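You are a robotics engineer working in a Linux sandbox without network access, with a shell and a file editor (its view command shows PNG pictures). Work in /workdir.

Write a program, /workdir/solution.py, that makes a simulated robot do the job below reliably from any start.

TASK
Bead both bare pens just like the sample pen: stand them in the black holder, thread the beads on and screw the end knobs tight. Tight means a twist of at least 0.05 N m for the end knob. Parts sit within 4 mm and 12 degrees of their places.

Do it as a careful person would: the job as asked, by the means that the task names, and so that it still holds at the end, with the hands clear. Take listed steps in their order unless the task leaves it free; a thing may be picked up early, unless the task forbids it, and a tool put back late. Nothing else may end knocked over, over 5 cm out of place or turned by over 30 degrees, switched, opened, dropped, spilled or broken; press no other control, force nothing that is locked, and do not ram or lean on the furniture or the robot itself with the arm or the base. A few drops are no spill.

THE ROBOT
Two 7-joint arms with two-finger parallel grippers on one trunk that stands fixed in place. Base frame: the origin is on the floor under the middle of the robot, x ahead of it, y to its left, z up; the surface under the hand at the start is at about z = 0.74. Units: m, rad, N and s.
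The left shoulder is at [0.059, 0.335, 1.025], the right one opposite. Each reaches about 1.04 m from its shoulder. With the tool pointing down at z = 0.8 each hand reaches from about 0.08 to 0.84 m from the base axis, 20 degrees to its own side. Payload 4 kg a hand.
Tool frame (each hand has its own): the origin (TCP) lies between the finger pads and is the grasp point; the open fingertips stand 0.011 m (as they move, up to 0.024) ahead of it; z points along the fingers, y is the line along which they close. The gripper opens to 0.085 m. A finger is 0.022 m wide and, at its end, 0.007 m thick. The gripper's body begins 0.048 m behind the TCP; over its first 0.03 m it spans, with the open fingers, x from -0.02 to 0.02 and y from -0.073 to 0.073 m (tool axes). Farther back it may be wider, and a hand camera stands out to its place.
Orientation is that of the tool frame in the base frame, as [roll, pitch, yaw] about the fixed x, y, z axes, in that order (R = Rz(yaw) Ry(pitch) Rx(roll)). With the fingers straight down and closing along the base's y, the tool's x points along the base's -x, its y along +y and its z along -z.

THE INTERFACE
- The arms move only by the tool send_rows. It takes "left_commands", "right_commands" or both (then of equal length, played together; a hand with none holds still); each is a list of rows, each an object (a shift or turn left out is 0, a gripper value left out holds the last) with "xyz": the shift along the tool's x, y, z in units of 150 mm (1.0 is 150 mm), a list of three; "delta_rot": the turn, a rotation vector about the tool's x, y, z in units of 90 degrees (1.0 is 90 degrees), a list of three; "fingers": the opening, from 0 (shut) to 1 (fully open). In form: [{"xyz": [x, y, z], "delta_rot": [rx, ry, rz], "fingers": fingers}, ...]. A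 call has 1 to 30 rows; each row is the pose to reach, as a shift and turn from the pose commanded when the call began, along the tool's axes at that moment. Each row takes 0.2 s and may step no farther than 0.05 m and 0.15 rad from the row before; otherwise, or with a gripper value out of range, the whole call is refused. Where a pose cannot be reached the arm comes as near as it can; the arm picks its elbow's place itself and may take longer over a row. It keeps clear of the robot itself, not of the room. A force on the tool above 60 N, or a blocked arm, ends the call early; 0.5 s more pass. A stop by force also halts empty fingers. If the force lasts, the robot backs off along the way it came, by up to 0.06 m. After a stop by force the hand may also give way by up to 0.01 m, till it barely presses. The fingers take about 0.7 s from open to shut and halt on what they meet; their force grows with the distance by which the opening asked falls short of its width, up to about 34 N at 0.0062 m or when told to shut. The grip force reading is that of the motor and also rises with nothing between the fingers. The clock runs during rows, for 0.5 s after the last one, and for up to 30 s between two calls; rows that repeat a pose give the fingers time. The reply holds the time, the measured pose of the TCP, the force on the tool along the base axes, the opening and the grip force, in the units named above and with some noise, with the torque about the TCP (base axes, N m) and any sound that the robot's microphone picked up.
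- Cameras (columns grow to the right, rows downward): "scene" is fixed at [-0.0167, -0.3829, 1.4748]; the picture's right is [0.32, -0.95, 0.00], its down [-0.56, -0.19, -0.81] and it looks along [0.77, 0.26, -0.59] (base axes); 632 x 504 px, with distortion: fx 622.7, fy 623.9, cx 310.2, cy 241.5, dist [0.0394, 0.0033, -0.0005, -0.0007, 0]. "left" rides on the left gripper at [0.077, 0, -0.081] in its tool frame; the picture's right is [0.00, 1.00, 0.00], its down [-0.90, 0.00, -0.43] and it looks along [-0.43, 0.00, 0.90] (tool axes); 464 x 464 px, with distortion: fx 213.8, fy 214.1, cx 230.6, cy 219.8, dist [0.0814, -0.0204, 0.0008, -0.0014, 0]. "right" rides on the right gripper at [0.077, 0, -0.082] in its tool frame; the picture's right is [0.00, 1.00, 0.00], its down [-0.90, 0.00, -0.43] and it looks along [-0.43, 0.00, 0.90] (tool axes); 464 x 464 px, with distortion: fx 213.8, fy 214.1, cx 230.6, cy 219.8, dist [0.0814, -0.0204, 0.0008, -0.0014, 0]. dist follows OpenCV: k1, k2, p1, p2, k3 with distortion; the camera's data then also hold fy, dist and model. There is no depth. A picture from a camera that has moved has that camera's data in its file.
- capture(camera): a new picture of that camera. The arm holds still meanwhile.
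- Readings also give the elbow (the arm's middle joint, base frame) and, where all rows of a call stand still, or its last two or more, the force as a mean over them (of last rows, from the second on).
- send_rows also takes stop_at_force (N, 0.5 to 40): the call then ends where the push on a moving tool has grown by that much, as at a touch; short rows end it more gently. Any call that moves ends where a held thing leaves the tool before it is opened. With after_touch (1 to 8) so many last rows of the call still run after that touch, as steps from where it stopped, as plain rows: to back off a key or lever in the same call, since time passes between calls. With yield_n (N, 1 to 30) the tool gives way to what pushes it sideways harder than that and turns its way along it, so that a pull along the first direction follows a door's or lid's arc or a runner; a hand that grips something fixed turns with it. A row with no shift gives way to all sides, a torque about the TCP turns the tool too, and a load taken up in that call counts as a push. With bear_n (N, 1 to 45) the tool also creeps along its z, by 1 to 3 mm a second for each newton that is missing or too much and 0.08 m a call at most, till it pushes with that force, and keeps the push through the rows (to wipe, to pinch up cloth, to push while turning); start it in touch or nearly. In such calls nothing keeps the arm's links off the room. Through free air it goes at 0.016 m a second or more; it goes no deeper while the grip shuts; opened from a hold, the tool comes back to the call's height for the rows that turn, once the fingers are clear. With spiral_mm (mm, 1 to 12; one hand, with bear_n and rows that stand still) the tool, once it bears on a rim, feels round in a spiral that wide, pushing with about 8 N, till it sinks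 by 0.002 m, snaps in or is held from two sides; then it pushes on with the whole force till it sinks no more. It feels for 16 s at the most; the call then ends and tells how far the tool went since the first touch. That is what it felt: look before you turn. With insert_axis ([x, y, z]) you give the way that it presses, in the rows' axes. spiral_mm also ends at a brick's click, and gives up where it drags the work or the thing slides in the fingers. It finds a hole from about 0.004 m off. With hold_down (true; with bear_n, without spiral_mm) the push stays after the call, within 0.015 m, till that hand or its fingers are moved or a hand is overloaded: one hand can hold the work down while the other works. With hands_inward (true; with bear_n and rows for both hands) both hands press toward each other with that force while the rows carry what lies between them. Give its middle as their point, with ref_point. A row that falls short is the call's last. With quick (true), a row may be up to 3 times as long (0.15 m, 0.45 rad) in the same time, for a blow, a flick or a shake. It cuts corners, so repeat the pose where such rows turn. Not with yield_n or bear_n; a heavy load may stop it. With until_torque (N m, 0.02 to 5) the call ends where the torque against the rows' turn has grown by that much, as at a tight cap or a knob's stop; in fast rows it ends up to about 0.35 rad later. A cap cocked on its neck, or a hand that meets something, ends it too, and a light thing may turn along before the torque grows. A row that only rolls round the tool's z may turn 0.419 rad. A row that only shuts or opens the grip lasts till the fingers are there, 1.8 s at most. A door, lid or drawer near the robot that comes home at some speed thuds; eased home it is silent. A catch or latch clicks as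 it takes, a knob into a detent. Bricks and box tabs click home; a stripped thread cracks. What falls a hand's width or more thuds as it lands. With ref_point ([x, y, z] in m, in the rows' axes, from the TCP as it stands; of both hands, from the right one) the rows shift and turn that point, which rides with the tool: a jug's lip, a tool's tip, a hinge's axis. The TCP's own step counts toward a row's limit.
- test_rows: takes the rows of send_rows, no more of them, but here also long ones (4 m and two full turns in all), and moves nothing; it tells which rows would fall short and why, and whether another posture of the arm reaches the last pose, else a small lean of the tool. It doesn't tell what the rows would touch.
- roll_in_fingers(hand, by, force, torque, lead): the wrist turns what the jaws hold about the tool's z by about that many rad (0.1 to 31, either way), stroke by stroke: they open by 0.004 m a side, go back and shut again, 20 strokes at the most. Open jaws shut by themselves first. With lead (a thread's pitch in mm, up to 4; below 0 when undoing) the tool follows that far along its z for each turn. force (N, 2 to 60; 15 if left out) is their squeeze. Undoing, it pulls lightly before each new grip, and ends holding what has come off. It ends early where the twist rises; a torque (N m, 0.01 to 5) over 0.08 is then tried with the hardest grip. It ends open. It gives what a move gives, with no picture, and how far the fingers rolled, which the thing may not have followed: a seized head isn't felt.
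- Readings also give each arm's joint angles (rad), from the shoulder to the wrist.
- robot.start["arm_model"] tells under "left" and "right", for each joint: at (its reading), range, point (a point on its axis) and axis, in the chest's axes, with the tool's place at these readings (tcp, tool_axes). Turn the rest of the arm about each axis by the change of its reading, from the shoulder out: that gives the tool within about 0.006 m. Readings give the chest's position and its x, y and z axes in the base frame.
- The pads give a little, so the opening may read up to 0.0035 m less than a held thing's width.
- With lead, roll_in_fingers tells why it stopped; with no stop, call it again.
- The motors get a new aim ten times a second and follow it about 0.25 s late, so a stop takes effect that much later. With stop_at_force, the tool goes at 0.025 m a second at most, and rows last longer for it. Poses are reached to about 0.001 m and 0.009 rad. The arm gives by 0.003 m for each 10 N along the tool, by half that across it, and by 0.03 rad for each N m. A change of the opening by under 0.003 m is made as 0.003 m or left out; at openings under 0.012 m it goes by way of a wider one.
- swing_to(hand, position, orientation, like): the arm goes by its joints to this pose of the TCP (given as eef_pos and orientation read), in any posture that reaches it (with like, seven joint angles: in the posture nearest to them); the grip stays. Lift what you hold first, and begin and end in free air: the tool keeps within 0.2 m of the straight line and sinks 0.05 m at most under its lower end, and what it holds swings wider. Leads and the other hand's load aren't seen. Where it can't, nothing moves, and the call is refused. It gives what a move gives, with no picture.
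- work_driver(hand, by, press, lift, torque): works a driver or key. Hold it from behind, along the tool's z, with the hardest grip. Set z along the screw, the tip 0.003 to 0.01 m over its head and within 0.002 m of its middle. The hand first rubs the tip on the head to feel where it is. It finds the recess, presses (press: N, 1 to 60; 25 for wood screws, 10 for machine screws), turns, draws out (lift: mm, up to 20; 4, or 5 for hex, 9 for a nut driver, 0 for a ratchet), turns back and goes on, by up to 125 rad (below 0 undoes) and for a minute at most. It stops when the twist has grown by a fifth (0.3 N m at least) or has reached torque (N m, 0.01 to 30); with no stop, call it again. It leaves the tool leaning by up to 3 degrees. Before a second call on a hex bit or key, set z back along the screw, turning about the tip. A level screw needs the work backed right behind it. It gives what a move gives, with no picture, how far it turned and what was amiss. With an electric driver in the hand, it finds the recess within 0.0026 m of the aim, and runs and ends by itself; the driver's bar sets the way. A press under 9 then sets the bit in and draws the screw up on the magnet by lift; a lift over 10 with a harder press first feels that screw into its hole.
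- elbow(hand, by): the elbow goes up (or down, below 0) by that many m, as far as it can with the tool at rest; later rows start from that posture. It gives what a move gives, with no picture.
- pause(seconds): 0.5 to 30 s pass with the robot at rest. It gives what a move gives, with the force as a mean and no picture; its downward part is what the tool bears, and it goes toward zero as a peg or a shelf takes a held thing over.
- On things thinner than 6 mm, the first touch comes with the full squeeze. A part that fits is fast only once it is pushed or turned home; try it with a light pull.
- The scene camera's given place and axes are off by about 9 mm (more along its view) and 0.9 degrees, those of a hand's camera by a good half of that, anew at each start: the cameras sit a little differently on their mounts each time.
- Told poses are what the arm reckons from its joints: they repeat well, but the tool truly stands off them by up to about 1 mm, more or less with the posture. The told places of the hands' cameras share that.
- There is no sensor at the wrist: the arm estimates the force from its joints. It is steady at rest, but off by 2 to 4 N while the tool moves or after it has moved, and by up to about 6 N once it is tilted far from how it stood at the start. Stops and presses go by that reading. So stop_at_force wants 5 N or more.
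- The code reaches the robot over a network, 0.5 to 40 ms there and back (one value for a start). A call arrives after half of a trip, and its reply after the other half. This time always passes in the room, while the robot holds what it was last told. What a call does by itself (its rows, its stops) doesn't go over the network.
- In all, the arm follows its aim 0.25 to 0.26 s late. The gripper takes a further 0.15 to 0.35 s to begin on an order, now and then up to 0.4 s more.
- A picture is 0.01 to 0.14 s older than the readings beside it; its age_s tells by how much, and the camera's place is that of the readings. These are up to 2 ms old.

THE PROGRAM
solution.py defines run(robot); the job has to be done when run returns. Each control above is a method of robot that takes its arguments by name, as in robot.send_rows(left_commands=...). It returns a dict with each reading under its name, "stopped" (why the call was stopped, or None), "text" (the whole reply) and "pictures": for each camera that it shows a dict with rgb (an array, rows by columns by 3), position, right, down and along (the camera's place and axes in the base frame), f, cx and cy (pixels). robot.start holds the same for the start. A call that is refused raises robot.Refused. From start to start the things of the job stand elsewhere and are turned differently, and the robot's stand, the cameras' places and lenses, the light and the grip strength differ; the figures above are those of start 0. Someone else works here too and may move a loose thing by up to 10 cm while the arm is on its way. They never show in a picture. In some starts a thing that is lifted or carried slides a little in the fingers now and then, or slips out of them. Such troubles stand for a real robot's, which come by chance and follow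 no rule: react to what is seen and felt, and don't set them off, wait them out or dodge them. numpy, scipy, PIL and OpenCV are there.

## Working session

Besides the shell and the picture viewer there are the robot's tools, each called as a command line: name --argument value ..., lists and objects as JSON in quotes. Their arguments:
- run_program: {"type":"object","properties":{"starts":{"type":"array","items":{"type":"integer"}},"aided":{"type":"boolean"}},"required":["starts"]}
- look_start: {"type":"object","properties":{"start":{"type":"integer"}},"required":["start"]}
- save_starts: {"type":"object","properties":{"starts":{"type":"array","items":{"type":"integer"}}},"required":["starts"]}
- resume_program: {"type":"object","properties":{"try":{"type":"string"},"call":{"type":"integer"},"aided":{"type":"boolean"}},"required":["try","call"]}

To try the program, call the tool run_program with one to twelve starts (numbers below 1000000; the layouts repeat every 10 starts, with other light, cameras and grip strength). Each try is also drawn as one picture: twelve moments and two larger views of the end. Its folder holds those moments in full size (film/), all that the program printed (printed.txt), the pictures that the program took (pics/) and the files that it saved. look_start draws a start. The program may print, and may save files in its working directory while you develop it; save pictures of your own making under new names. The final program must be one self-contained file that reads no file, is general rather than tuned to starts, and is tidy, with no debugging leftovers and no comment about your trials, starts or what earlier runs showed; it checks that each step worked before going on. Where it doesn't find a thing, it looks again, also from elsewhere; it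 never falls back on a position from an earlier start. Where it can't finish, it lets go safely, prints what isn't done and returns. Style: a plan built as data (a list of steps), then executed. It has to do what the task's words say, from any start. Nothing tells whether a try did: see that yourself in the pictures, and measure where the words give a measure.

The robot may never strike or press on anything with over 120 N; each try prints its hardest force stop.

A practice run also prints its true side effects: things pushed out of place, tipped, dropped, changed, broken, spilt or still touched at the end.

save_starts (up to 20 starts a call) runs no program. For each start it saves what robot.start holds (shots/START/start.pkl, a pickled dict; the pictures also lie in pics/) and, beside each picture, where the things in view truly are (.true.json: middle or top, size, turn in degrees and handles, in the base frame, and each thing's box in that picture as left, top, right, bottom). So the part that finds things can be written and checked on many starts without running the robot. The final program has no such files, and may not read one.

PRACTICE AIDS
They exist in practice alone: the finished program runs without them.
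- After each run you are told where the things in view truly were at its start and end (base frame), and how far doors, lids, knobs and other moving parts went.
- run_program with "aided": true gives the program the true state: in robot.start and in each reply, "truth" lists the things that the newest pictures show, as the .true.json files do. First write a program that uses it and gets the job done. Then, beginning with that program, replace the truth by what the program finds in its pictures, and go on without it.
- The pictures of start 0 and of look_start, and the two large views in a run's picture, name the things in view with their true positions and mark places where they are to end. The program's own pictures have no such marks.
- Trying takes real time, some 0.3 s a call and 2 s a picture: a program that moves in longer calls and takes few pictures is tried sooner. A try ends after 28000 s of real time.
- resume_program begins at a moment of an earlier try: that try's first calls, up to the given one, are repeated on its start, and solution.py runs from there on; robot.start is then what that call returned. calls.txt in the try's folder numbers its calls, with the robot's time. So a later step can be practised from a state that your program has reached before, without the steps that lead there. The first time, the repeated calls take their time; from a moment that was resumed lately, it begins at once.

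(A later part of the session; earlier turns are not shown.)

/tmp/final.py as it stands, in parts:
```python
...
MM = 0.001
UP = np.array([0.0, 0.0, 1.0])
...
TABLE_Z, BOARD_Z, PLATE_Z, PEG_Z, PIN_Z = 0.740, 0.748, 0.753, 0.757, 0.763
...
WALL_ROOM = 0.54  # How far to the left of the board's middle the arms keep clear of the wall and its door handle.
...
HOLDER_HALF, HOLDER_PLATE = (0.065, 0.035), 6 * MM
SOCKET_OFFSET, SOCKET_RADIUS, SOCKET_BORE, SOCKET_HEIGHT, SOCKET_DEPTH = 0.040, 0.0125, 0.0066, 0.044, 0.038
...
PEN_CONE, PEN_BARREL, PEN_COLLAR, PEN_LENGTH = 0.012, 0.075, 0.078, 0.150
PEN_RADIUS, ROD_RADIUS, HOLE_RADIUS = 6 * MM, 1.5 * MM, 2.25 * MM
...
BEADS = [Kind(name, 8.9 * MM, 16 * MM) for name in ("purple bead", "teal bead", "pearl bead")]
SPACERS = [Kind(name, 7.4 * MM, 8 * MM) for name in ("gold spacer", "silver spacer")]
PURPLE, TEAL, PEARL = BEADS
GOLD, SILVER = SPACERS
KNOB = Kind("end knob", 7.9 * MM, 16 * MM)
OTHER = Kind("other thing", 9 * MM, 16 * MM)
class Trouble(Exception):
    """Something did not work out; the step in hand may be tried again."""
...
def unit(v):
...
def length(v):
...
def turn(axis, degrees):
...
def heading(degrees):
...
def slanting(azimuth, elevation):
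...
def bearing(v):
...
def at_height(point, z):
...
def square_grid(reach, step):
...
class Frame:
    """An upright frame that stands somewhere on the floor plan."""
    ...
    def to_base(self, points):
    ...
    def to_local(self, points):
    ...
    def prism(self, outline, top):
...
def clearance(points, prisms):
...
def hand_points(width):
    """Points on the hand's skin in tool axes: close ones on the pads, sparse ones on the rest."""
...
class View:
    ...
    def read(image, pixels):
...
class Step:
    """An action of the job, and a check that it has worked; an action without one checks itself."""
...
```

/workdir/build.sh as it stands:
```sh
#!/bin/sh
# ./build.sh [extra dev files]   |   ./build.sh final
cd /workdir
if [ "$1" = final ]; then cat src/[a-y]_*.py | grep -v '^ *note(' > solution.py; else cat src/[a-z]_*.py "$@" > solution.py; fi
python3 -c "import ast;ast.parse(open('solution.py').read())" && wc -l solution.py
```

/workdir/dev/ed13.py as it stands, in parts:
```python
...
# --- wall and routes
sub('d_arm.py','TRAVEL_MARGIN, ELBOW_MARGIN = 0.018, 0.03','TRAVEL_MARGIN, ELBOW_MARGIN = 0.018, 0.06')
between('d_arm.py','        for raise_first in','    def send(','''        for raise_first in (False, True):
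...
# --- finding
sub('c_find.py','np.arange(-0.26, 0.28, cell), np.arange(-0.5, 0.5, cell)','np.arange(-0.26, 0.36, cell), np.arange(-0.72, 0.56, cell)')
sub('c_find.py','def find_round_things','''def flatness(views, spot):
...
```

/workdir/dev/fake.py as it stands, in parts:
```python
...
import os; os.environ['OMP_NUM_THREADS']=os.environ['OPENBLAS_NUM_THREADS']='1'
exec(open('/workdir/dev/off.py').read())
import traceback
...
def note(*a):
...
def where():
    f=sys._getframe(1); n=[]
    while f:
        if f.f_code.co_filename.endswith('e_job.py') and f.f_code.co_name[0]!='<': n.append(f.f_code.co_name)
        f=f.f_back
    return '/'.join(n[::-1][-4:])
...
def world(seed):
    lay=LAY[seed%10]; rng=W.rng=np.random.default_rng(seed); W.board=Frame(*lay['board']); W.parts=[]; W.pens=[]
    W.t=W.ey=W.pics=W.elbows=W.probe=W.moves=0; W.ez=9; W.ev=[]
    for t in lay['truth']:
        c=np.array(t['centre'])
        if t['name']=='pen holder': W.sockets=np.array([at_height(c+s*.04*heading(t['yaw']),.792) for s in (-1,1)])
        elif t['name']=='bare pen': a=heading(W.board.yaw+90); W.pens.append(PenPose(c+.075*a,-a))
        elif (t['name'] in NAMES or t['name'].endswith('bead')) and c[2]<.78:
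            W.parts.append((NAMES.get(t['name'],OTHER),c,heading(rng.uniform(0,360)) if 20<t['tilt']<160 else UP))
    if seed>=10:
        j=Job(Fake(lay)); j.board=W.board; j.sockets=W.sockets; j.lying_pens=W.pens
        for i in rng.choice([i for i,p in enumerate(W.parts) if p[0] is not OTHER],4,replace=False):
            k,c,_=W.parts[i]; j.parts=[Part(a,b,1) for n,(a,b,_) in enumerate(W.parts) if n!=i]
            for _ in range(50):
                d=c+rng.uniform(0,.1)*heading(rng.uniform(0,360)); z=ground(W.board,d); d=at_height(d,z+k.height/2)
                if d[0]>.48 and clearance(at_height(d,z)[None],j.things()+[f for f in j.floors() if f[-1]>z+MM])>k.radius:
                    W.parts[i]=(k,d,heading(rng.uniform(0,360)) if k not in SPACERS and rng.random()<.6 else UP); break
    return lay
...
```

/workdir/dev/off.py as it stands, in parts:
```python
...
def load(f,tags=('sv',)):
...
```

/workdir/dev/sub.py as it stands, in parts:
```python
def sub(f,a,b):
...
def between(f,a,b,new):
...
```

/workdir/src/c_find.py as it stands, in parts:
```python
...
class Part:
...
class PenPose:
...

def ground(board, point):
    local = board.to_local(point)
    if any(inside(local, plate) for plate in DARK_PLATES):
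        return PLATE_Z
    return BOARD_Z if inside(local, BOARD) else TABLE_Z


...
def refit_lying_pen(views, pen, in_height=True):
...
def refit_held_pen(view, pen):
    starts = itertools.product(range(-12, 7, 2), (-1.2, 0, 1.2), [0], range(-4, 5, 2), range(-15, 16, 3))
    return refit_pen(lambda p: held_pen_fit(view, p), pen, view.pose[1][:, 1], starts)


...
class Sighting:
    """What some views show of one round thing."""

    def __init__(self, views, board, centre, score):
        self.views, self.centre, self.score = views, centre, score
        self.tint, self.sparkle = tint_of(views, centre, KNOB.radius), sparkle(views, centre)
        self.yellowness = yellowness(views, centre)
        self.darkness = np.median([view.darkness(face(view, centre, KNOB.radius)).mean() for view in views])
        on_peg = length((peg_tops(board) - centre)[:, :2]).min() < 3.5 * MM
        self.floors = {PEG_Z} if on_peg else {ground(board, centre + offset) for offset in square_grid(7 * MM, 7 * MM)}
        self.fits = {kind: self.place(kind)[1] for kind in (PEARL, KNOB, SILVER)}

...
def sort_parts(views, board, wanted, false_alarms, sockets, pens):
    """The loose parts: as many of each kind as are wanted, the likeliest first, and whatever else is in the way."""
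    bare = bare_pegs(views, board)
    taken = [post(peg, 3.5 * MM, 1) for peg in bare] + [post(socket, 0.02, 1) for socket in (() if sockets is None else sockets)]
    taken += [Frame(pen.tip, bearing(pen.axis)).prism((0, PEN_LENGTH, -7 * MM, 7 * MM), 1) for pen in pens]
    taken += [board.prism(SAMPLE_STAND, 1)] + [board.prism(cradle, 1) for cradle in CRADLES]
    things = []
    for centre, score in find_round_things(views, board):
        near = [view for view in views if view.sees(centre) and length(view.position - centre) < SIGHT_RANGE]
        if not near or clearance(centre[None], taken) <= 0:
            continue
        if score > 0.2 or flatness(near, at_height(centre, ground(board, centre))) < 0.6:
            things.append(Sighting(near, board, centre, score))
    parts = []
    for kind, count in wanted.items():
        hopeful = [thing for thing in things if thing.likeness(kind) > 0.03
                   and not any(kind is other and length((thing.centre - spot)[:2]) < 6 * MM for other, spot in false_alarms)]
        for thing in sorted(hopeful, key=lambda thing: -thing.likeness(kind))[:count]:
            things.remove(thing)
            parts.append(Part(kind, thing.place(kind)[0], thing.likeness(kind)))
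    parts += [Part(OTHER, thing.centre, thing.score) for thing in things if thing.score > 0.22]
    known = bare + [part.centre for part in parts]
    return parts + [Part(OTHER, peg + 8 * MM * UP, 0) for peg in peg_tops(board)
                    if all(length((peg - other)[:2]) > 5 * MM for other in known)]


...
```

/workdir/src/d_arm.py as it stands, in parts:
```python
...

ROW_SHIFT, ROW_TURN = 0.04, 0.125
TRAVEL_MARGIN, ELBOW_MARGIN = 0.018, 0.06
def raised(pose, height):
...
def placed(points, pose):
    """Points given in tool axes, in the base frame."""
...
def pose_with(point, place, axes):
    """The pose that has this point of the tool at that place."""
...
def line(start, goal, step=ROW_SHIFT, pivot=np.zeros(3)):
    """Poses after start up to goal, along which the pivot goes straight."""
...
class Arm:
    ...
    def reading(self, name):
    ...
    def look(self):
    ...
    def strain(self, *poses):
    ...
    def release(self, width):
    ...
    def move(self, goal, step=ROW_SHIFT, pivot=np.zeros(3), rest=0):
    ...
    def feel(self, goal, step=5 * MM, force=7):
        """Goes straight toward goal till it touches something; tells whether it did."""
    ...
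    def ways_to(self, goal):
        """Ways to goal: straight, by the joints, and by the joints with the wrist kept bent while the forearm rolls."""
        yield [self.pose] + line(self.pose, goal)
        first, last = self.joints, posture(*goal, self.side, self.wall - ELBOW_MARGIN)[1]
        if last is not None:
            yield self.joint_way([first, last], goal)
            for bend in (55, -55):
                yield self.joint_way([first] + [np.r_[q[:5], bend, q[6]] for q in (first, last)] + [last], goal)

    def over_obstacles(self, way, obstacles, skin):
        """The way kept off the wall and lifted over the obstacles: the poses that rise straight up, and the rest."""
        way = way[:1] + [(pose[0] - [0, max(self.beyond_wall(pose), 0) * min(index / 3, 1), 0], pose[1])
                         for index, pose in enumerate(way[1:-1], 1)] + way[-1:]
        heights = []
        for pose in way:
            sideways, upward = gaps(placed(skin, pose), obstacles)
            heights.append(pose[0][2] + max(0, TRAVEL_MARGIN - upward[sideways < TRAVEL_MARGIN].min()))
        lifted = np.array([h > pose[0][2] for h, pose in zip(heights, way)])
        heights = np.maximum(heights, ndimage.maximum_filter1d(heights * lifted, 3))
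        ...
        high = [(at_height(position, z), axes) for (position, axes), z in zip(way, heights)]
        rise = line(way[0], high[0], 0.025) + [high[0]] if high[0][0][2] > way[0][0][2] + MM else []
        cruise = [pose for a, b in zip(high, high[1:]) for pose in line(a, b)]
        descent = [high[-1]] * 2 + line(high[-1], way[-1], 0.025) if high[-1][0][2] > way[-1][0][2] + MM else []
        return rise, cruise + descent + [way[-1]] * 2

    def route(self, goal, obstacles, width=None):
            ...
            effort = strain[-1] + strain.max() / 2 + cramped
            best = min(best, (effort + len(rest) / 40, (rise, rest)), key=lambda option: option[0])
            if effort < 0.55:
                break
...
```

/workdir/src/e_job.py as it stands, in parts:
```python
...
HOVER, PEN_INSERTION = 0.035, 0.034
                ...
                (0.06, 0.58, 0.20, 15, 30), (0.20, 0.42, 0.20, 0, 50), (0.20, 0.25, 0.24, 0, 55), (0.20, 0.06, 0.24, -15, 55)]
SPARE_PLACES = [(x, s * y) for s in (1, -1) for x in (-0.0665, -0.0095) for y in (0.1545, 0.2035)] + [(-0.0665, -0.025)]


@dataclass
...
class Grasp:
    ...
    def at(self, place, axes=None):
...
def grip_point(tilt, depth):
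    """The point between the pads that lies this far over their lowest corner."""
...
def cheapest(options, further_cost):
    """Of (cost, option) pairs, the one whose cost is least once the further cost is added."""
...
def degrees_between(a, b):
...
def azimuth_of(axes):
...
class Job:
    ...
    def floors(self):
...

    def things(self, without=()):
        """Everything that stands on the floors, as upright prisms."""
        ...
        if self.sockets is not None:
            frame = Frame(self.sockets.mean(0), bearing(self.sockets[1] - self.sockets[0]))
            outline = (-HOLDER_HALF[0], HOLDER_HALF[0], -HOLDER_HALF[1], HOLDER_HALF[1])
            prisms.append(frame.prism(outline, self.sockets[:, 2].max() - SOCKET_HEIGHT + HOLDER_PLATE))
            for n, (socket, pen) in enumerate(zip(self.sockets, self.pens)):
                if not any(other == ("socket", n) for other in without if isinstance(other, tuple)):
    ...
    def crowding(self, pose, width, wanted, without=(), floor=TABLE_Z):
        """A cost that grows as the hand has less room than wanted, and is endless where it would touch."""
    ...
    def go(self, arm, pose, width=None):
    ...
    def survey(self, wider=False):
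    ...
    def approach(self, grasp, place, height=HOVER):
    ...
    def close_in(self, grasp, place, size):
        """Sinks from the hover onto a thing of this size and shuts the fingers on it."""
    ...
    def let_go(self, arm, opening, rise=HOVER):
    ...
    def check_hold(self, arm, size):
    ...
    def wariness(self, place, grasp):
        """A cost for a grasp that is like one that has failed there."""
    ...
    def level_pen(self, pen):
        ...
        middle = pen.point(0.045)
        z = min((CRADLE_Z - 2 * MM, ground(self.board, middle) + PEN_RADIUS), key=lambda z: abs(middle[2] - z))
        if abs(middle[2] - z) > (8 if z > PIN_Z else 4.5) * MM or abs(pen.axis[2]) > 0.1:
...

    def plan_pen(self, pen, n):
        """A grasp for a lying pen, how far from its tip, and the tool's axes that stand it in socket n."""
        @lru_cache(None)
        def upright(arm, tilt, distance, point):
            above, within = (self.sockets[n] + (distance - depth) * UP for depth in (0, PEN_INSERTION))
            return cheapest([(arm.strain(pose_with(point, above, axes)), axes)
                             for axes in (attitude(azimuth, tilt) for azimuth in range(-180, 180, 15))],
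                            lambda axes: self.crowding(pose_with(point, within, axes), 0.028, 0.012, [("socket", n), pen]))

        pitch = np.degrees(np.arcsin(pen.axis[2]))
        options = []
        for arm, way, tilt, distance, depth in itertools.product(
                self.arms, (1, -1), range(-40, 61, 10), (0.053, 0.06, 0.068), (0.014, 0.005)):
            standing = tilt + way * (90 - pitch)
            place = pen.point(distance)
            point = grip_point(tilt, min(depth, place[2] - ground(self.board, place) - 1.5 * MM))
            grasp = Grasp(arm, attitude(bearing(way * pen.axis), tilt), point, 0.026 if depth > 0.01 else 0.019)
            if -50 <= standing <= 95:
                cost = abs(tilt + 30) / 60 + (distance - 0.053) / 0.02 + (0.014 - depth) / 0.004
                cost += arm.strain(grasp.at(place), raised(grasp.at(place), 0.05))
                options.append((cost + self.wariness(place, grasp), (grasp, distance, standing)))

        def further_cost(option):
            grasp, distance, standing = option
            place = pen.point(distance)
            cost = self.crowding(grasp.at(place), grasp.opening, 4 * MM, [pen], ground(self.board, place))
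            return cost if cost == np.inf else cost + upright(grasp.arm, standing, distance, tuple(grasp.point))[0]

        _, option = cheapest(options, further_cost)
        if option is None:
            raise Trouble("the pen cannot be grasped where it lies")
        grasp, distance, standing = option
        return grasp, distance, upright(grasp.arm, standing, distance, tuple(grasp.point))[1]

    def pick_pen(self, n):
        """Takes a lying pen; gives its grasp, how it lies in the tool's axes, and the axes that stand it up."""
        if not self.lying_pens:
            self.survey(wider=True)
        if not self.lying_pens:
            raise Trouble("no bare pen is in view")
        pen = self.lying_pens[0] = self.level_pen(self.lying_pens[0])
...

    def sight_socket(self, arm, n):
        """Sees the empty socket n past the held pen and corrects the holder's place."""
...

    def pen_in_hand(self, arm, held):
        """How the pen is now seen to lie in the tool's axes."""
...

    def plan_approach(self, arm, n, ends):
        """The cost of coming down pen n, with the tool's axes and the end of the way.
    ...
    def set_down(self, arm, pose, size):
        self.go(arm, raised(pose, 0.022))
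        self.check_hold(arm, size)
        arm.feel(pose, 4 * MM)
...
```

```bash
cd /workdir && grep -n "ground(" src/*.py dev/fake.py | cut -c1-170 && cat > dev/ed15.py <<'E'
import sys; sys.path.insert(0,'/workdir/dev')
from sub import sub, between
# the holder's plate is a floor too
sub('c_find.py','''def ground(board, point):
    local = board.to_local(point)
''','''def holder_plate(sockets):
    frame = Frame(sockets.mean(0), bearing(sockets[1] - sockets[0]))
    outline = (-HOLDER_HALF[0], HOLDER_HALF[0], -HOLDER_HALF[1], HOLDER_HALF[1])
    return frame.prism(outline, sockets[:, 2].max() - SOCKET_HEIGHT + HOLDER_PLATE)


def ground(board, sockets, point):
    """The height of what a thing at this point would lie on."""
    if sockets is not None and clearance(at_height(point, 0)[None], [holder_plate(sockets)]) < 0:
        return holder_plate(sockets)[-1]
    local = board.to_local(point)
''')
sub('c_find.py','def __init__(self, views, board, centre, score):','def __init__(self, views, board, sockets, centre, score):')
sub('c_find.py','''        self.floors = {PEG_Z} if on_peg else {ground(board, centre + offset) for offset in square_grid(7 * MM, 7 * MM)}
''','''        self.floors = {PEG_Z} if on_peg else {ground(board, sockets, spot) for spot in centre + square_grid(7 * MM, 7 * MM)}
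''')
sub('c_find.py','ground(board, centre))) < 0.6','ground(board, sockets, centre))) < 0.6')
sub('c_find.py','Sighting(near, board, centre, score)','Sighting(near, board, sockets, centre, score)')
sub('c_find.py','range(-12, 7, 2), (-1.2','range(-14, 13, 2), (-1.2')
sub('e_job.py','''            frame = Frame(self.sockets.mean(0), bearing(self.sockets[1] - self.sockets[0]))
            outline = (-HOLDER_HALF[0], HOLDER_HALF[0], -HOLDER_HALF[1], HOLDER_HALF[1])
            prisms.append(frame.prism(outline, self.sockets[:, 2].max() - SOCKET_HEIGHT + HOLDER_PLATE))
''','''            prisms.append(holder_plate(self.sockets))
''')
sub('e_job.py','''    def things(self, without=()):''','''    def ground(self, point):
        return ground(self.board, self.sockets, point)

    def things(self, without=()):''')
sub('e_job.py','ground(self.board, middle)','self.ground(middle)')
sub('e_job.py','''+ [(-0.0665, -0.025)]
''','''+ [(-0.0665, -0.025)]
PEN_PLACES = [(0.085, y) for y in (-0.2, -0.14, 0.03)] + [(x, y) for x in (-0.06, 0.0, 0.06) for y in (-0.4, -0.33, 0.33)]
''')
between('e_job.py','    def plan_pen(self, pen, n):','    def sight_socket','''    def plan_pen(self, pen, n):
        """A grasp for a lying pen, how far from its tip, and the tool's axes that stand it in socket n.

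        The axes are None where the pen can only be taken in a way that does not serve for that.
        """
        @lru_cache(None)
        def upright(arm, tilt, distance, point):
            above, within = (self.sockets[n] + (distance - depth) * UP for depth in (0, PEN_INSERTION))
            return cheapest([(arm.strain(pose_with(point, above, axes)), axes)
                             for axes in (attitude(azimuth, tilt) for azimuth in range(-180, 180, 15))],
                            lambda axes: self.crowding(pose_with(point, within, axes), 0.028, 0.012, [("socket", n), pen]))

        pitch = np.degrees(np.arcsin(pen.axis[2]))
        options = []
        for arm, way, tilt, distance, depth in itertools.product(
                self.arms, (1, -1), range(-40, 61, 10), (0.023, 0.033, 0.043, 0.053, 0.06, 0.068), (0.014, 0.005)):
            standing = tilt + way * (90 - pitch)
            place = pen.point(distance)
            point = grip_point(tilt, min(depth, place[2] - self.ground(place) - 1.5 * MM))
            grasp = Grasp(arm, attitude(bearing(way * pen.axis), tilt), point, 0.026 if depth > 0.01 else 0.019)
            cost = abs(distance - 0.053) / 0.02 + (0.014 - depth) / 0.004 + self.wariness(place, grasp)
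            cost += arm.strain(grasp.at(place), raised(grasp.at(place), 0.05))
            options.append((cost + 15, (grasp, distance, None)))
            if distance > 0.05 and -50 <= standing <= 95:
                options.append((cost + abs(tilt + 30) / 60, (grasp, distance, standing)))

        def ending(grasp, distance, standing):
            return (0, None) if standing is None else upright(grasp.arm, standing, distance, tuple(grasp.point))

        def further_cost(option):
            grasp, place = option[0], pen.point(option[1])
            cost = self.crowding(grasp.at(place), grasp.opening, 4 * MM, [pen], self.ground(place))
            return cost if cost == np.inf else cost + ending(*option)[0]

        _, option = cheapest(options, further_cost)
        if option is None:
            self.stale = True
            raise Trouble("the pen cannot be grasped where it lies")
        return option[0], option[1], ending(*option)[1]

    def pick_pen(self, n):
        """Takes the lowest lying pen; gives its grasp, how it lies in the tool's axes, and the axes that stand it up."""
        if not self.lying_pens:
            self.survey(wider=True)
        if not self.lying_pens:
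            raise Trouble("no bare pen is in view")
        self.lying_pens = sorted(map(self.level_pen, self.lying_pens), key=lambda pen: round(pen.point(0.045)[2], 3))
        pen = self.lying_pens[0]
        grasp, distance, axes = self.plan_pen(pen, n)
        arm = grasp.arm
        self.approach(grasp, pen.point(distance), 0.045)
        seen, fit = refit_lying_pen([arm.look()], pen, in_height=False)
        aside = (seen.point(distance) - pen.point(distance)) @ grasp.axes[:, 1]
        note("pen hover", arm.name, fit, (seen.point(distance) - pen.point(distance)) / MM, degrees_between(seen.axis, pen.axis), distance, axes is None)
        if fit < 0.6 or degrees_between(seen.axis, pen.axis) > 5 or length(seen.tip - pen.tip) > 12 * MM:
            self.stale = True
            raise Trouble("the pen is no longer where it was")
        pen.tip = pen.tip + aside * grasp.axes[:, 1]
        self.close_in(grasp, pen.point(distance), 2 * PEN_RADIUS)
        self.lying_pens.pop(0)
        self.stale, picked = True, arm.pose
        held = PenPose((pen.tip - picked[0]) @ picked[1], pen.axis @ picked[1])
        arm.load = held.point(np.linspace(0, PEN_LENGTH, 16))
        arm.put_back = lambda: self.lay_pen(grasp, held)
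        arm.move(raised(picked, 0.03), 0.01)
        if axes is None:
            raise Trouble("the pen has to be laid down and taken afresh")
        return grasp, held, axes

    def lay_pen(self, grasp, held):
        """Lays a pen on a free, flat place, which also levels it where it hangs askew in the fingers."""
        options, things = [], self.things()
        for spot, yaw in itertools.product(PEN_PLACES, range(0, 360, 30)):
            place = self.board.to_base([*spot, 0])
            floor = self.ground(place)
            pose = pose_with(held.point(0.045), place + (floor + PEN_RADIUS) * UP, turn("z", yaw) @ grasp.axes)
            pose = raised(pose, max(floor + MM - placed(hand_points(grasp.opening)[0], pose)[:, 2].min(), 0))
            points = placed(held.point(np.linspace(-0.01, PEN_LENGTH + 0.04, 21)), pose) * [1, 1, 0] + floor * UP
            room = clearance(points, things + [prism for prism in self.floors() if prism[-1] > floor + MM])
            if room > 0.015 and all(self.ground(point) == floor for point in points[:14]):
                options.append((0.02 / min(room, 0.04) + max(-grasp.arm.side * place[1], 0) / 0.1, (pose, floor)))
        _, option = cheapest(options, lambda o: grasp.arm.strain(o[0], raised(o[0], 0.14))
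                             + self.crowding(o[0], grasp.opening, 8 * MM, floor=o[1]))
        if option is None:
            raise Trouble("there is no free place for the pen")
        note("lay pen", option[0][0], azimuth_of(option[0][1]))
        self.set_down(grasp.arm, option[0], 2 * PEN_RADIUS)

''')
between('e_job.py','    def pen_in_hand(self, arm, held):','    def plan_approach','''    def pen_in_hand(self, grasp, held):
        """How the pen is now seen to lie in the tool's axes; one that is not found there may hang out any way."""
        arm = grasp.arm
        self.check_hold(arm, 2 * PEN_RADIUS)
        view = arm.look()
        position, axes = view.pose
        seen, fit = refit_held_pen(view, PenPose(placed(held.tip, view.pose), axes @ held.axis))
        note("pen held", fit, ((seen.tip - position) @ axes - held.tip) / MM, degrees_between(seen.axis @ axes, held.axis))
        if fit < 1.45:
            arm.load = np.vstack([reach * slanting(0.0, angle) for reach in (0.05, 0.09, 0.13) for angle in range(-20, 201, 10)])
            raise Trouble("the pen has shifted in the fingers")
        held = PenPose((seen.tip - position) @ axes, unit(seen.axis @ axes * [1, 0, 1]))
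        arm.load = held.point(np.linspace(0, PEN_LENGTH, 16))
        return held

    def stand_pen(self, n):
        grasp, held, axes = self.pick_pen(n)
        arm, azimuth = grasp.arm, azimuth_of(axes)

        def upright_over(height, aside=0):
            tilt = np.degrees(np.arctan2(held.axis[0], -held.axis[2]))
            return pose_with(held.tip, self.sockets[n] + height * UP + aside, attitude(azimuth, tilt))

        self.go(arm, upright_over(0.03))
        held = self.pen_in_hand(grasp, held)
        self.sight_socket(arm, n)
        self.go(arm, upright_over(0.025))
        for aside in [np.zeros(3)] + [3 * MM * heading(azimuth + a) for a in (180.0, 0.0, 90.0, 270.0)]:
            held = self.pen_in_hand(grasp, held)
            if self.crowding(upright_over(-PEN_INSERTION), grasp.opening, MM, [("socket", n)]) == np.inf:
                raise Trouble("the pen has turned in the fingers")
            arm.move(upright_over(0.01, aside), 0.01, held.tip, rest=1)
            self.pens[n].standing = True
            arm.feel(upright_over(-PEN_INSERTION, aside), force=12)
            depth = self.sockets[n][2] - placed(held.tip, arm.pose)[2]
            note("pen in", depth, arm.reading("ft_force"))
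            if depth > PEN_CONE + 3 * MM:
                arm.release(2 * PEN_RADIUS + 3 * MM)
                self.let_go(arm, grasp.opening, 0.12)
                self.stale = False
                return
            arm.move(upright_over(0.02, aside), 0.01)
            self.pens[n].standing = False
        raise Trouble("the pen does not go into its socket")

''')
sub('e_job.py','''        self.go(arm, raised(pose, 0.022))
        self.check_hold(arm, size)''','''        self.go(arm, raised(pose, 0.022 + max(TABLE_Z - placed(arm.load, pose)[:, 2].min(), 0)))
        self.check_hold(arm, size)''')
# carrying
sub('d_arm.py','ROW_SHIFT, ROW_TURN = 0.04, 0.125','ROW_SHIFT, ROW_TURN, CARRYING_SHIFT = 0.04, 0.125, 0.02')
sub('d_arm.py','''        """Ways to goal: straight, by the joints, and by the joints with the wrist kept bent while the forearm rolls."""
        yield [self.pose] + line(self.pose, goal)
''','''        """Ways to goal: straight, by the joints, and by the joints with the wrist kept bent while the forearm rolls.

        On the straight way a load is kept low as far as it can be, so that it would not fall far.
        """
        way = [self.pose] + line(self.pose, goal)
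        if len(self.load) and goal[0][2] > way[0][0][2] + 0.02:
            way = [(at_height(position, way[0][0][2]), axes) for position, axes in way] + [goal]
        yield way
''')
sub('d_arm.py','''        cruise = [pose for a, b in zip(high, high[1:]) for pose in line(a, b)]
''','''        cruise = [pose for a, b in zip(high, high[1:]) for pose in line(a, b, CARRYING_SHIFT if len(self.load) else ROW_SHIFT)]
''')
sub('d_arm.py','''            best = min(best, (effort + len(rest) / 40, (rise, rest)), key=lambda option: option[0])
''','''            detour = len(rest) / 80 + 5 * np.mean([pose[0][2] for pose in rest]) if len(self.load) else len(rest) / 40
            best = min(best, (effort + detour, (rise, rest)), key=lambda option: option[0])
''')
E
python3 dev/ed15.py && sed -i 's/ground(W.board,d)/ground(W.board,None,d)/' dev/fake.py && ./build.sh && (python3 dev/fake.py 0 4 & python3 dev/fake.py 6 10; wait) | cut -c1-250; grep -n "139\.\|268\.\|269\." runs/027_start29/calls.txt | head
```

```text
src/c_find.py:42:def ground(board, point):
src/c_find.py:404:        self.floors = {PEG_Z} if on_peg else {ground(board, centre + offset) for offset in square_grid(7 * MM, 7 * MM)}
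src/c_find.py:438:        if score > 0.2 or flatness(near, at_height(centre, ground(board, centre))) < 0.6:
src/e_job.py:392:        z = min((CRADLE_Z - 2 * MM, ground(self.board, middle) + PEN_RADIUS), key=lambda z: abs(middle[2] - z))
src/e_job.py:413:            point = grip_point(tilt, min(depth, place[2] - ground(self.board, place) - 1.5 * MM))
src/e_job.py:423:            cost = self.crowding(grasp.at(place), grasp.opening, 4 * MM, [pen], ground(self.board, place))
dev/fake.py:116:                d=c+rng.uniform(0,.1)*heading(rng.uniform(0,360)); z=ground(W.board,d); d=at_height(d,z+k.height/2)
2309 solution.py
6 OK t=825 pics=190 re=0 elb=0 ey=0.47 ez=1.01 cpu=38
0 OK t=786 pics=192 re=0 elb=0 ey=0.48 ez=1.01 cpu=46 flip[l [21, 22, 32, 112, 122, -32, -114] screw_tight/park]
1 OK t=835 pics=195 re=1 elb=5 ey=0.48 ez=1.01 cpu=43
7 OK t=1003 pics=213 re=3 elb=5 ey=0.49 ez=0.99 cpu=93 T[the left elbow would meet the wall @thread/fetch/rehandle/hover_over/approach/go/travel/send/rows_clear_of_wall]
2 OK t=879 pics=200 re=1 elb=1 ey=0.48 ez=0.98 cpu=66 flip[l [39, 21, 51, 114, 126, -37, -122] screw_tight/park]
8 OK t=818 pics=197 re=1 elb=0 ey=0.47 ez=1.07 cpu=47
9 OK t=859 pics=194 re=0 elb=5 ey=0.49 ez=1.05 cpu=49 flip[l [25, 26, 56, 110, 119, -47, -107] screw_tight/park] flip[l [15, 23, 35, 111, 124, -34, -112] inspect/park]
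3 OK t=892 pics=202 re=2 elb=2 ey=0.48 ez=0.99 cpu=73 flip[l [-3, 30, 14, 100, 118, -22, -104] screw_tight/park]
82:82 139.7 s send_rows
83:83 139.7 s capture
171:171 269.0 s send_rows
172:172 269.1 s capture
173:173 269.8 s send_rows
```

```bash
cd /workdir && cat dev/x2.py | head -30
```

```text
TRIES = 3
```

```bash
cd /workdir && cat > dev/mkresume.py <<'E'
"""python3 dev/mkresume.py run logindex first_step last_step ['extra code'] -> dev/x3.py"""
exec(open('/workdir/dev/off.py').read())
run,i,a,b=sys.argv[1],int(sys.argv[2]),int(sys.argv[3]),int(sys.argv[4]); extra=sys.argv[5] if len(sys.argv)>5 else 'job.survey()'
L=pickle.load(open(f'/workdir/runs/{run}/log.pkl','rb')); p=L[i]
later={h:next(q for q in L if q['cam']==h and 'get_bearings' not in q['tag']) for h in ('left','right')}
A=lambda x: f'np.array({np.round(np.array(x,float),6).tolist()})'
open('/workdir/dev/x3.py','w').write(f'''
_K = {{k.name: k for k in BEADS + SPACERS + [KNOB, OTHER]}}
def _restore(job):
    if job.board is not None: return
    job.board, job.sockets = Frame({A(p['board'][0])}, {float(p['board'][1])}), {A(p['sockets'])}
    job.holder_lost = job.holder_rough = False
    job.order = [PURPLE, SILVER, PEARL, GOLD, TEAL]
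    job.parts = [Part(_K[n], np.array(c), 0.5) for n, c in {[(n,np.round(c,5).tolist()) for n,c in p['parts']]}]
    for arm, m, w in zip(job.arms, {A([later[h]['mount'] for h in later])}, {A([later[h]['white'] for h in later])}):
        arm.mount, arm.white, arm.wall = m, w, job.board.origin[1] + WALL_ROOM
    for pen, s, l in zip(job.pens, {p['stacks']}, {A(p['leans'])}):
        pen.stack, pen.lean, pen.standing = [_K[k] for k in s], l, bool(np.any(l))
    {extra}
_mp = make_plan
def make_plan(): return [Step("restore", (_restore,))] + _mp()[{a}:{b}]
''')
E
python3 dev/mkresume.py 027_start29 29 3 9 'arm = job.arms[1]; job.stale = True; grasp = Grasp(arm, attitude(-90, -10), np.array([0, 0, .012]), .026); ax = np.array([0, -1., 0]) @ grasp.axes; held = PenPose(grasp.point - .054 * ax, ax); arm.load = held.point(np.linspace(0, .15, 16)); arm.put_back = lambda: job.lay_pen(grasp, held); job.lying_pens = [PenPose(np.array([.65, .15, .772]), np.array([0, -1., 0]))]; job.pen_in_hand(grasp, held)' && ./build.sh dev/x3.py
```

```text
2324 solution.py
```

resume_program --try "027_start29" --call 82

```text
start 29: the program ran to its end; ended at 581 s after 287 calls; force stops 0; side effects: none; picture: runs/028_start29/film.png
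truly, at the start (base frame, m): pen holder middle [0.812, 0.082, 0.77], turned 42.0 degrees; bare pen middle [0.595, 0.075, 0.772], turned 0.0 degrees; purple rhinestone bead middle [0.699, 0.19, 0.761], turned 102.0 degrees; silver spacer middle [0.709, 0.303, 0.761], turned 180.0 degrees; pearl bead middle [0.535, -0.047, 0.748], turned -91.0 degrees; gold spacer middle [0.595, 0.205, 0.761], turned 180.0 degrees; teal rhinestone bead middle [0.66, -0.239, 0.748], turned -151.0 degrees; bare pen middle [0.65, 0.075, 0.772], turned 0.0 degrees; purple rhinestone bead middle [0.554, 0.368, 0.748], turned -80.0 degrees; silver spacer middle [0.709, -0.153, 0.761], turned 180.0 degrees; pearl bead middle [0.652, 0.205, 0.765], turned 180.0 degrees; gold spacer middle [0.652, -0.153, 0.761], turned 180.0 degrees; teal rhinestone bead middle [0.709, 0.254, 0.765], turned 180.0 degrees; end knob middle [0.814, -0.049, 0.756], turned 23.0 degrees; end knob middle [0.537, 0.297, 0.748], turned 127.0 degrees; pink rhinestone bead middle [0.652, 0.303, 0.765], turned 180.0 degrees
truly, at the end (base frame, m): pen holder middle [0.789, 0.08, 0.77], turned 37.0 degrees; bare pen middle [0.758, 0.056, 0.829], turned 60.0 degrees; purple rhinestone bead middle [0.699, 0.19, 0.761], turned 102.0 degrees; silver spacer middle [0.757, 0.056, 0.852], turned 144.0 degrees; pearl bead middle [0.535, -0.047, 0.748], turned -91.0 degrees; gold spacer middle [0.758, 0.056, 0.877], turned 164.0 degrees; teal rhinestone bead middle [0.66, -0.239, 0.748], turned -151.0 degrees; bare pen middle [0.821, 0.104, 0.829], turned -33.0 degrees; purple rhinestone bead middle [0.758, 0.057, 0.84], turned -19.0 degrees; silver spacer middle [0.71, -0.164, 0.761], turned 176.0 degrees; pearl bead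 middle [0.758, 0.056, 0.865], turned 163.0 degrees; gold spacer middle [0.653, -0.16, 0.761], turned 176.0 degrees; teal rhinestone bead middle [0.709, 0.254, 0.765], turned 180.0 degrees; end knob middle [0.814, -0.049, 0.756], turned 23.0 degrees; end knob middle [0.537, 0.297, 0.748], turned 127.0 degrees; pen parts board middle [0.69, 0.075, 0.744], turned -90.0 degrees
restore: the pen has shifted in the fingers
restore: the right arm stopped: stopped in row 9 (right hand): the held thing left the tool; the commanded pose is now the measured one
thread part 1 onto pen 1: the left arm stopped: stopped in row 1 (left hand): the held thing left the tool; the commanded pose is now the measured one
Both pens stand in the holder, beaded like the sample, with their end knobs tight.
real 423
```

```bash
cd /workdir && cut -c1-230 runs/028_start29/notes.txt | head -60; python3 dev/calls.py 028_start29 right 139 160 | cut -c1-200
```

```text
 139.7 #0 STEP restore
 139.7 #1 pen held 0.927 [18.29 -1.16  6.05] 16.5
 139.7 #1 TROUBLE the pen has shifted in the fingers carry_out/call/_restore/pen_in_hand
 144.6 #1 lay pen [ 0.64 -0.33  0.77] 0
 147.0 #1 HEARD ['heard: thud']
 147.0 #1 STOPPED stopped in row 9 (right hand): the held thing left the tool; the commanded pose is now the measured one
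 147.0 #1 TROUBLE the right arm stopped: stopped in row 9 (right hand): the held thing left the tool; the commanded pose is now the measured one carry_out/recover/clear_hands/<lambda>/lay_pen/set_down/go/travel/send
 187.3 #15 stock [('purple', 0.49, 0.554, 0.368, 0.748), ('purple', 0.4, 0.699, 0.19, 0.761), ('teal b', 0.4, 0.66, -0.24, 0.748), ('teal b', 0.37, 0.709, 0.254, 0.765), ('gold s', 0.58, 0.595, 0.204, 0.761), ('gold s', 0.47, 0.65
 187.3 #15 STEP stand pen 1 in the holder
 200.2 #16 pen hover left 1.53 [0.45 1.12 0.  ] 0.701 0.053 False
 229.1 #17 pen held 2.18 [ 0.31 -0.13  0.71] 0.499
 234.5 #19 socket 0.403 [0.89 0.56 0.  ]
 236.7 #20 pen held 2.16 [-0.18  0.07 -0.21] 0.277
 243.1 #20 pen in 0.0344 [ 0.1 -1.4  0. ]
 255.7 #23 rod 0 0.072 0.51 [-1.44 -0.61  0.  ]
 255.7 #23 STEP stand pen 2 in the holder
 259.1 #24 pen hover left 1.31 [-1.16  9.52  0.  ] 1.08 0.053 False
 277.1 #25 pen held 2.39 [-7.81 -0.58  2.58] 2.29
 285.6 #27 socket 0.406 [0.56 0.67 0.  ]
 290.8 #28 pen held 2.44 [-1.24 -0.11  0.49] 0.535
 297.1 #28 pen in 0.0336 [-1.1 -0.9  1.4]
 309.6 #31 rod 1 0.072 0.68 [-0.72 -0.17  0.  ]
 309.6 #31 STEP thread part 1 onto pen 1
 309.6 #31 grasp purple bead left -20 0.1 0.0258
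 316.3 #32 hover purple bead 0.642 [ 0.67 -0.58  0.  ]
 316.3 #32 hole [ 0.1  -0.1   0.99] 0.352
 322.2 #32 STOPPED stopped in row 1 (left hand): the held thing left the tool; the commanded pose is now the measured one
 322.2 #32 TROUBLE the left arm stopped: stopped in row 1 (left hand): the held thing left the tool; the commanded pose is now the measured one carry_out/call/thread/bring_over_rod/go/travel/send
 364.0 #46 stock [('purple', 0.49, 0.516, 0.39, 0.748), ('purple', 0.37, 0.699, 0.19, 0.761), ('teal b', 0.38, 0.659, -0.24, 0.748), ('teal b', 0.38, 0.71, 0.254, 0.765), ('gold s', 0.55, 0.595, 0.205, 0.761), ('gold s', 0.45, 0.6
 364.0 #46 grasp purple bead left 236 0.21 0.0258
 390.5 #47 hover purple bead 0.57 [-0.08 -1.33  0.  ]
 390.5 #47 hole [0.01 0.41 0.91] 0.0887
 408.1 #51 examine 0.292 [0.5 0.  0. ]
 408.1 #51 examined purple bead [ 0.06 -0.95  0.31]
 408.1 #51 rehandle left 93.4 65 (np.int64(-5), np.float64(0.0), array([-0.12,  0.  , -0.99]))
 414.2 #52 hover purple bead 0.519 [-0.42  1.    0.  ]
 430.3 #52 grasp purple bead left -28 0.04 0.0258
 434.1 #53 hover purple bead 0.423 [ 3.5  -1.42  0.  ]
 434.1 #53 hole [-0.03  0.06  1.  ] 0.544
 452.4 #57 rod 0 0.072 0.52 [-1.17 -0.5   0.  ]
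 455.1 #58 held 1.02 [-0.2 -0.1  0. ]
 457.9 #58 entry False [ 0.49 -0.32 -0.49] [-0.6  1.3  1.9]
 460.8 #58 seat [ 0.61  0.1  -4.12] [-1.3  1.3  1.6]
 470.0 #61 sits purple bead 0.155 0.201
 470.0 #61 STEP thread part 2 onto pen 1
 470.0 #61 grasp silver spacer left -4 0.04 0.0228
 473.1 #62 hover silver spacer 0.804 [-0.17 -0.08  0.  ]
 473.1 #62 hole [ 0.17 -0.11  0.98] 0.522
 492.5 #66 rod 0 0.056 0.56 [-1.11 -0.56  0.  ]
 495.4 #67 held 0.68 [ 0.2 -0.1  0. ]
 499.9 #67 entry False [ 0.03 -0.34 -4.72] [-1.4  1.1  1.9]
 502.2 #67 seat [ 0.12  0.28 -0.37] [-1.3  1.1  1.9]
 510.4 #70 sits silver spacer 0.275 0.0127
 510.4 #70 STEP thread part 3 onto pen 1
 510.4 #70 grasp pearl bead left -28 0.02 0.0258
 512.4 #71 hover pearl bead 0.764 [-0.5  -0.08  0.  ]
 512.4 #71 hole [ 0.02 -0.07  1.  ] 0.71
 529.6 #75 rod 0 0.048 0.5 [-1.33 -0.56  0.  ]
 532.6 #76 held 0.92 [ 0.5  -0.15  0.  ]
 536.4 #76 entry False [-0.85  0.01 -0.05] [-1.8  1.3  1.9]
144.6 send_rows 4 [0.7504, 0.0474, 0.9069] [-179.  -80.   44.] [ 18.  59.  -2.  94.  32. -55. -13.] 0.0108 [ 0.4  -0.23  1.24]  
147.0 send_rows 30 [0.7994, -0.0101, 0.913] [178. -68.  38.] [ 17.  53.   0.  89.  34. -34. -21.] 0.0 [ 0.38 -0.24  1.28] stopped in row 9 (right hand): the held thing left the tool; 
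149.1 send_rows 1 [0.7999, -0.0099, 0.9133] [178. -68.  38.] [ 17.  53.   0.  89.  34. -33. -21.] 0.0259 [ 0.38 -0.24  1.28]  
150.4 send_rows 4 [0.7997, -0.0099, 0.9437] [178. -68.  39.] [ 16.  50.  -1.  89.  36. -30. -23.] 0.0259 [ 0.37 -0.25  1.3 ]  
154.5 send_rows 14 [0.5004, -0.327, 1.0078] [-180.  -15.    0.] [-40.  16. -50. 104.  18.  52. -17.] 0.0259 [ 0.14 -0.41  1.43]  
```

View /workdir/runs/028_start29/film.png

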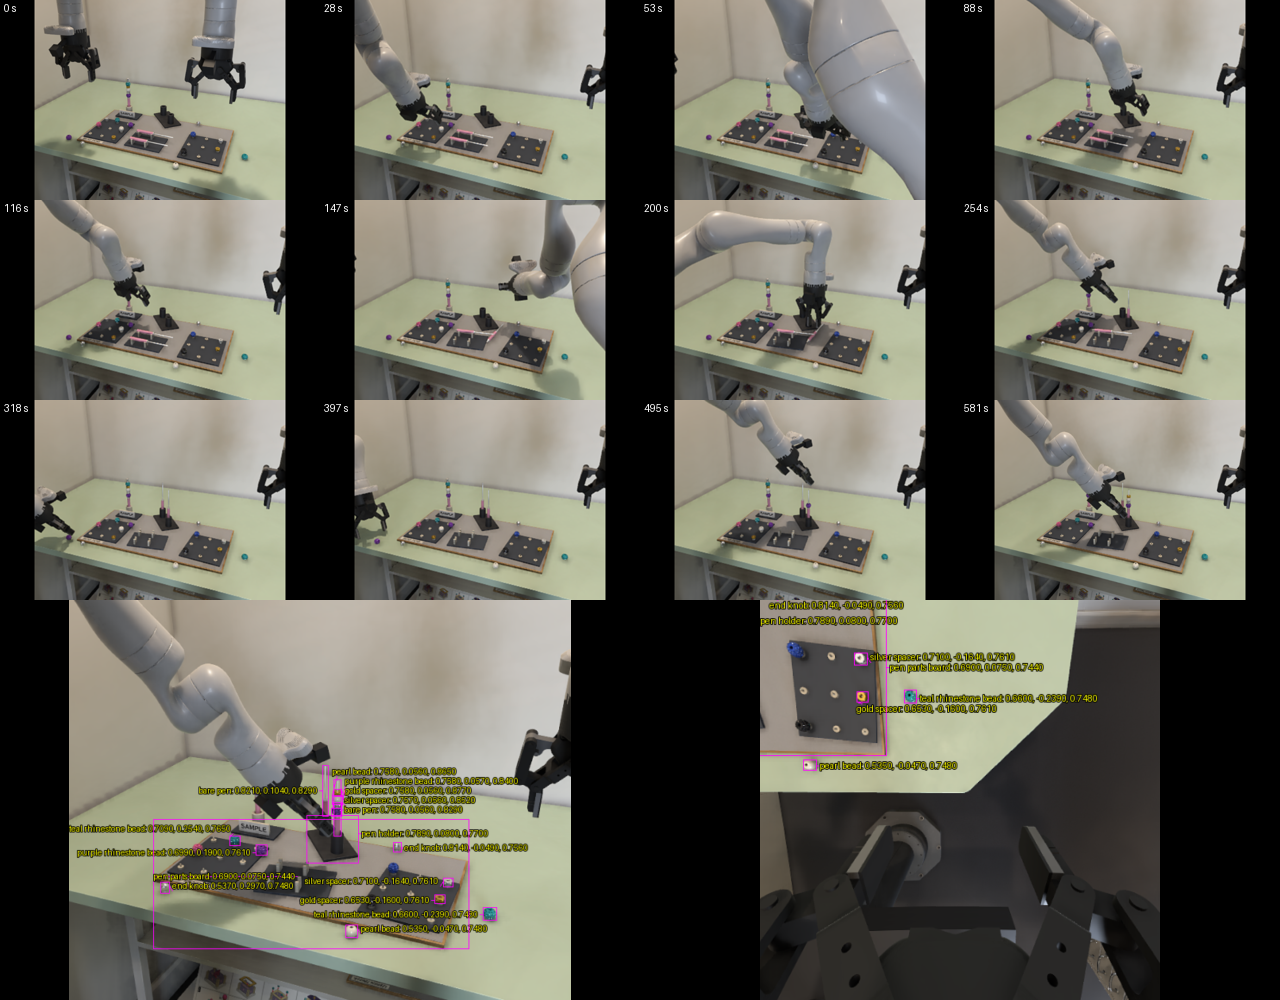

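```bash
cd /workdir && python3 dev/mkresume.py 027_start29 61 4 99 && grep -n "pen.stack" dev/x3.py && tail -8 dev/x3.py | cut -c1-200 && ./build.sh dev/x3.py
```

```text
12:        pen.stack, pen.lean, pen.standing = [_K[k] for k in s], l, bool(np.any(l))
    job.parts = [Part(_K[n], np.array(c), 0.5) for n, c in [('purple bead', [0.55419, 0.36816, 0.748]), ('purple bead', [0.69949, 0.19014, 0.761]), ('teal bead', [0.65942, -0.23985, 0.748]), ('teal be
    for arm, m, w in zip(job.arms, np.array([[0.004281, -0.003839, -0.001908, -0.004498, 0.002498, 0.004689], [0.001398, -0.000759, -0.008452, 0.002714, 0.00454, -0.008245]]), np.array([[0.02279, -0.0
        arm.mount, arm.white, arm.wall = m, w, job.board.origin[1] + WALL_ROOM
    for pen, s, l in zip(job.pens, [[], []], np.array([[-0.002444, -0.005333, 0.0], [0.0, 0.0, 0.0]])):
        pen.stack, pen.lean, pen.standing = [_K[k] for k in s], l, bool(np.any(l))
    job.survey()
_mp = make_plan
def make_plan(): return [Step("restore", (_restore,))] + _mp()[4:99]
2324 solution.py
```

resume_program --try "027_start29" --call 172

```text
start 29: the program ran to its end; ended at 604 s after 256 calls; force stops 0; side effects: none; picture: runs/029_start29/film.png
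truly, at the start (base frame, m): pen holder middle [0.812, 0.082, 0.77], turned 42.0 degrees; bare pen middle [0.595, 0.075, 0.772], turned 0.0 degrees; purple rhinestone bead middle [0.699, 0.19, 0.761], turned 102.0 degrees; silver spacer middle [0.709, 0.303, 0.761], turned 180.0 degrees; pearl bead middle [0.535, -0.047, 0.748], turned -91.0 degrees; gold spacer middle [0.595, 0.205, 0.761], turned 180.0 degrees; teal rhinestone bead middle [0.66, -0.239, 0.748], turned -151.0 degrees; bare pen middle [0.65, 0.075, 0.772], turned 0.0 degrees; purple rhinestone bead middle [0.554, 0.368, 0.748], turned -80.0 degrees; silver spacer middle [0.709, -0.153, 0.761], turned 180.0 degrees; pearl bead middle [0.652, 0.205, 0.765], turned 180.0 degrees; gold spacer middle [0.652, -0.153, 0.761], turned 180.0 degrees; teal rhinestone bead middle [0.709, 0.254, 0.765], turned 180.0 degrees; end knob middle [0.814, -0.049, 0.756], turned 23.0 degrees; end knob middle [0.537, 0.297, 0.748], turned 127.0 degrees; pink rhinestone bead middle [0.652, 0.303, 0.765], turned 180.0 degrees
truly, at the end (base frame, m): pen holder middle [0.789, 0.08, 0.77], turned 37.0 degrees; bare pen middle [0.836, 0.024, 0.753], turned 61.0 degrees; purple rhinestone bead middle [0.699, 0.19, 0.761], turned 102.0 degrees; silver spacer middle [0.709, 0.303, 0.761], turned 180.0 degrees; pearl bead middle [0.535, -0.047, 0.748], turned -91.0 degrees; gold spacer middle [0.595, 0.205, 0.761], turned 180.0 degrees; teal rhinestone bead middle [0.66, -0.239, 0.748], turned -151.0 degrees; bare pen middle [0.757, 0.055, 0.829], turned 15.0 degrees; purple rhinestone bead middle [0.554, 0.368, 0.748], turned -80.0 degrees; silver spacer middle [0.71, -0.164, 0.761], turned 176.0 degrees; pearl bead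 middle [0.652, 0.205, 0.765], turned 180.0 degrees; gold spacer middle [0.653, -0.16, 0.761], turned 176.0 degrees; teal rhinestone bead middle [0.709, 0.254, 0.765], turned 180.0 degrees; end knob middle [0.814, -0.049, 0.756], turned 23.0 degrees; end knob middle [0.537, 0.297, 0.748], turned 127.0 degrees; pink rhinestone bead middle [0.652, 0.303, 0.765], turned 180.0 degrees
stand pen 2 in the holder: the pen cannot be grasped where it lies
stand pen 2 in the holder: the pen cannot be grasped where it lies
stand pen 2 in the holder: the pen cannot be grasped where it lies
stand pen 2 in the holder: the pen cannot be grasped where it lies
stand pen 2 in the holder: the pen cannot be grasped where it lies
stand pen 2 in the holder: the pen cannot be grasped where it lies
stand pen 2 in the holder: the pen cannot be grasped where it lies
stand pen 2 in the holder: the pen cannot be grasped where it lies
Not done: stand pen 2 in the holder; thread part 1 onto pen 1; thread part 2 onto pen 1; thread part 3 onto pen 1; thread part 4 onto pen 1; thread part 5 onto pen 1; thread part 1 onto pen 2; thread part 2 onto pen 2; thread part 3 onto pen 2; thread part 4 onto pen 2; thread part 5 onto pen 2; put the end knob on pen 1; screw the end knob of pen 1 tight; put the end knob on pen 2; screw the end knob of pen 2 tight; look both pens over
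real 278
```

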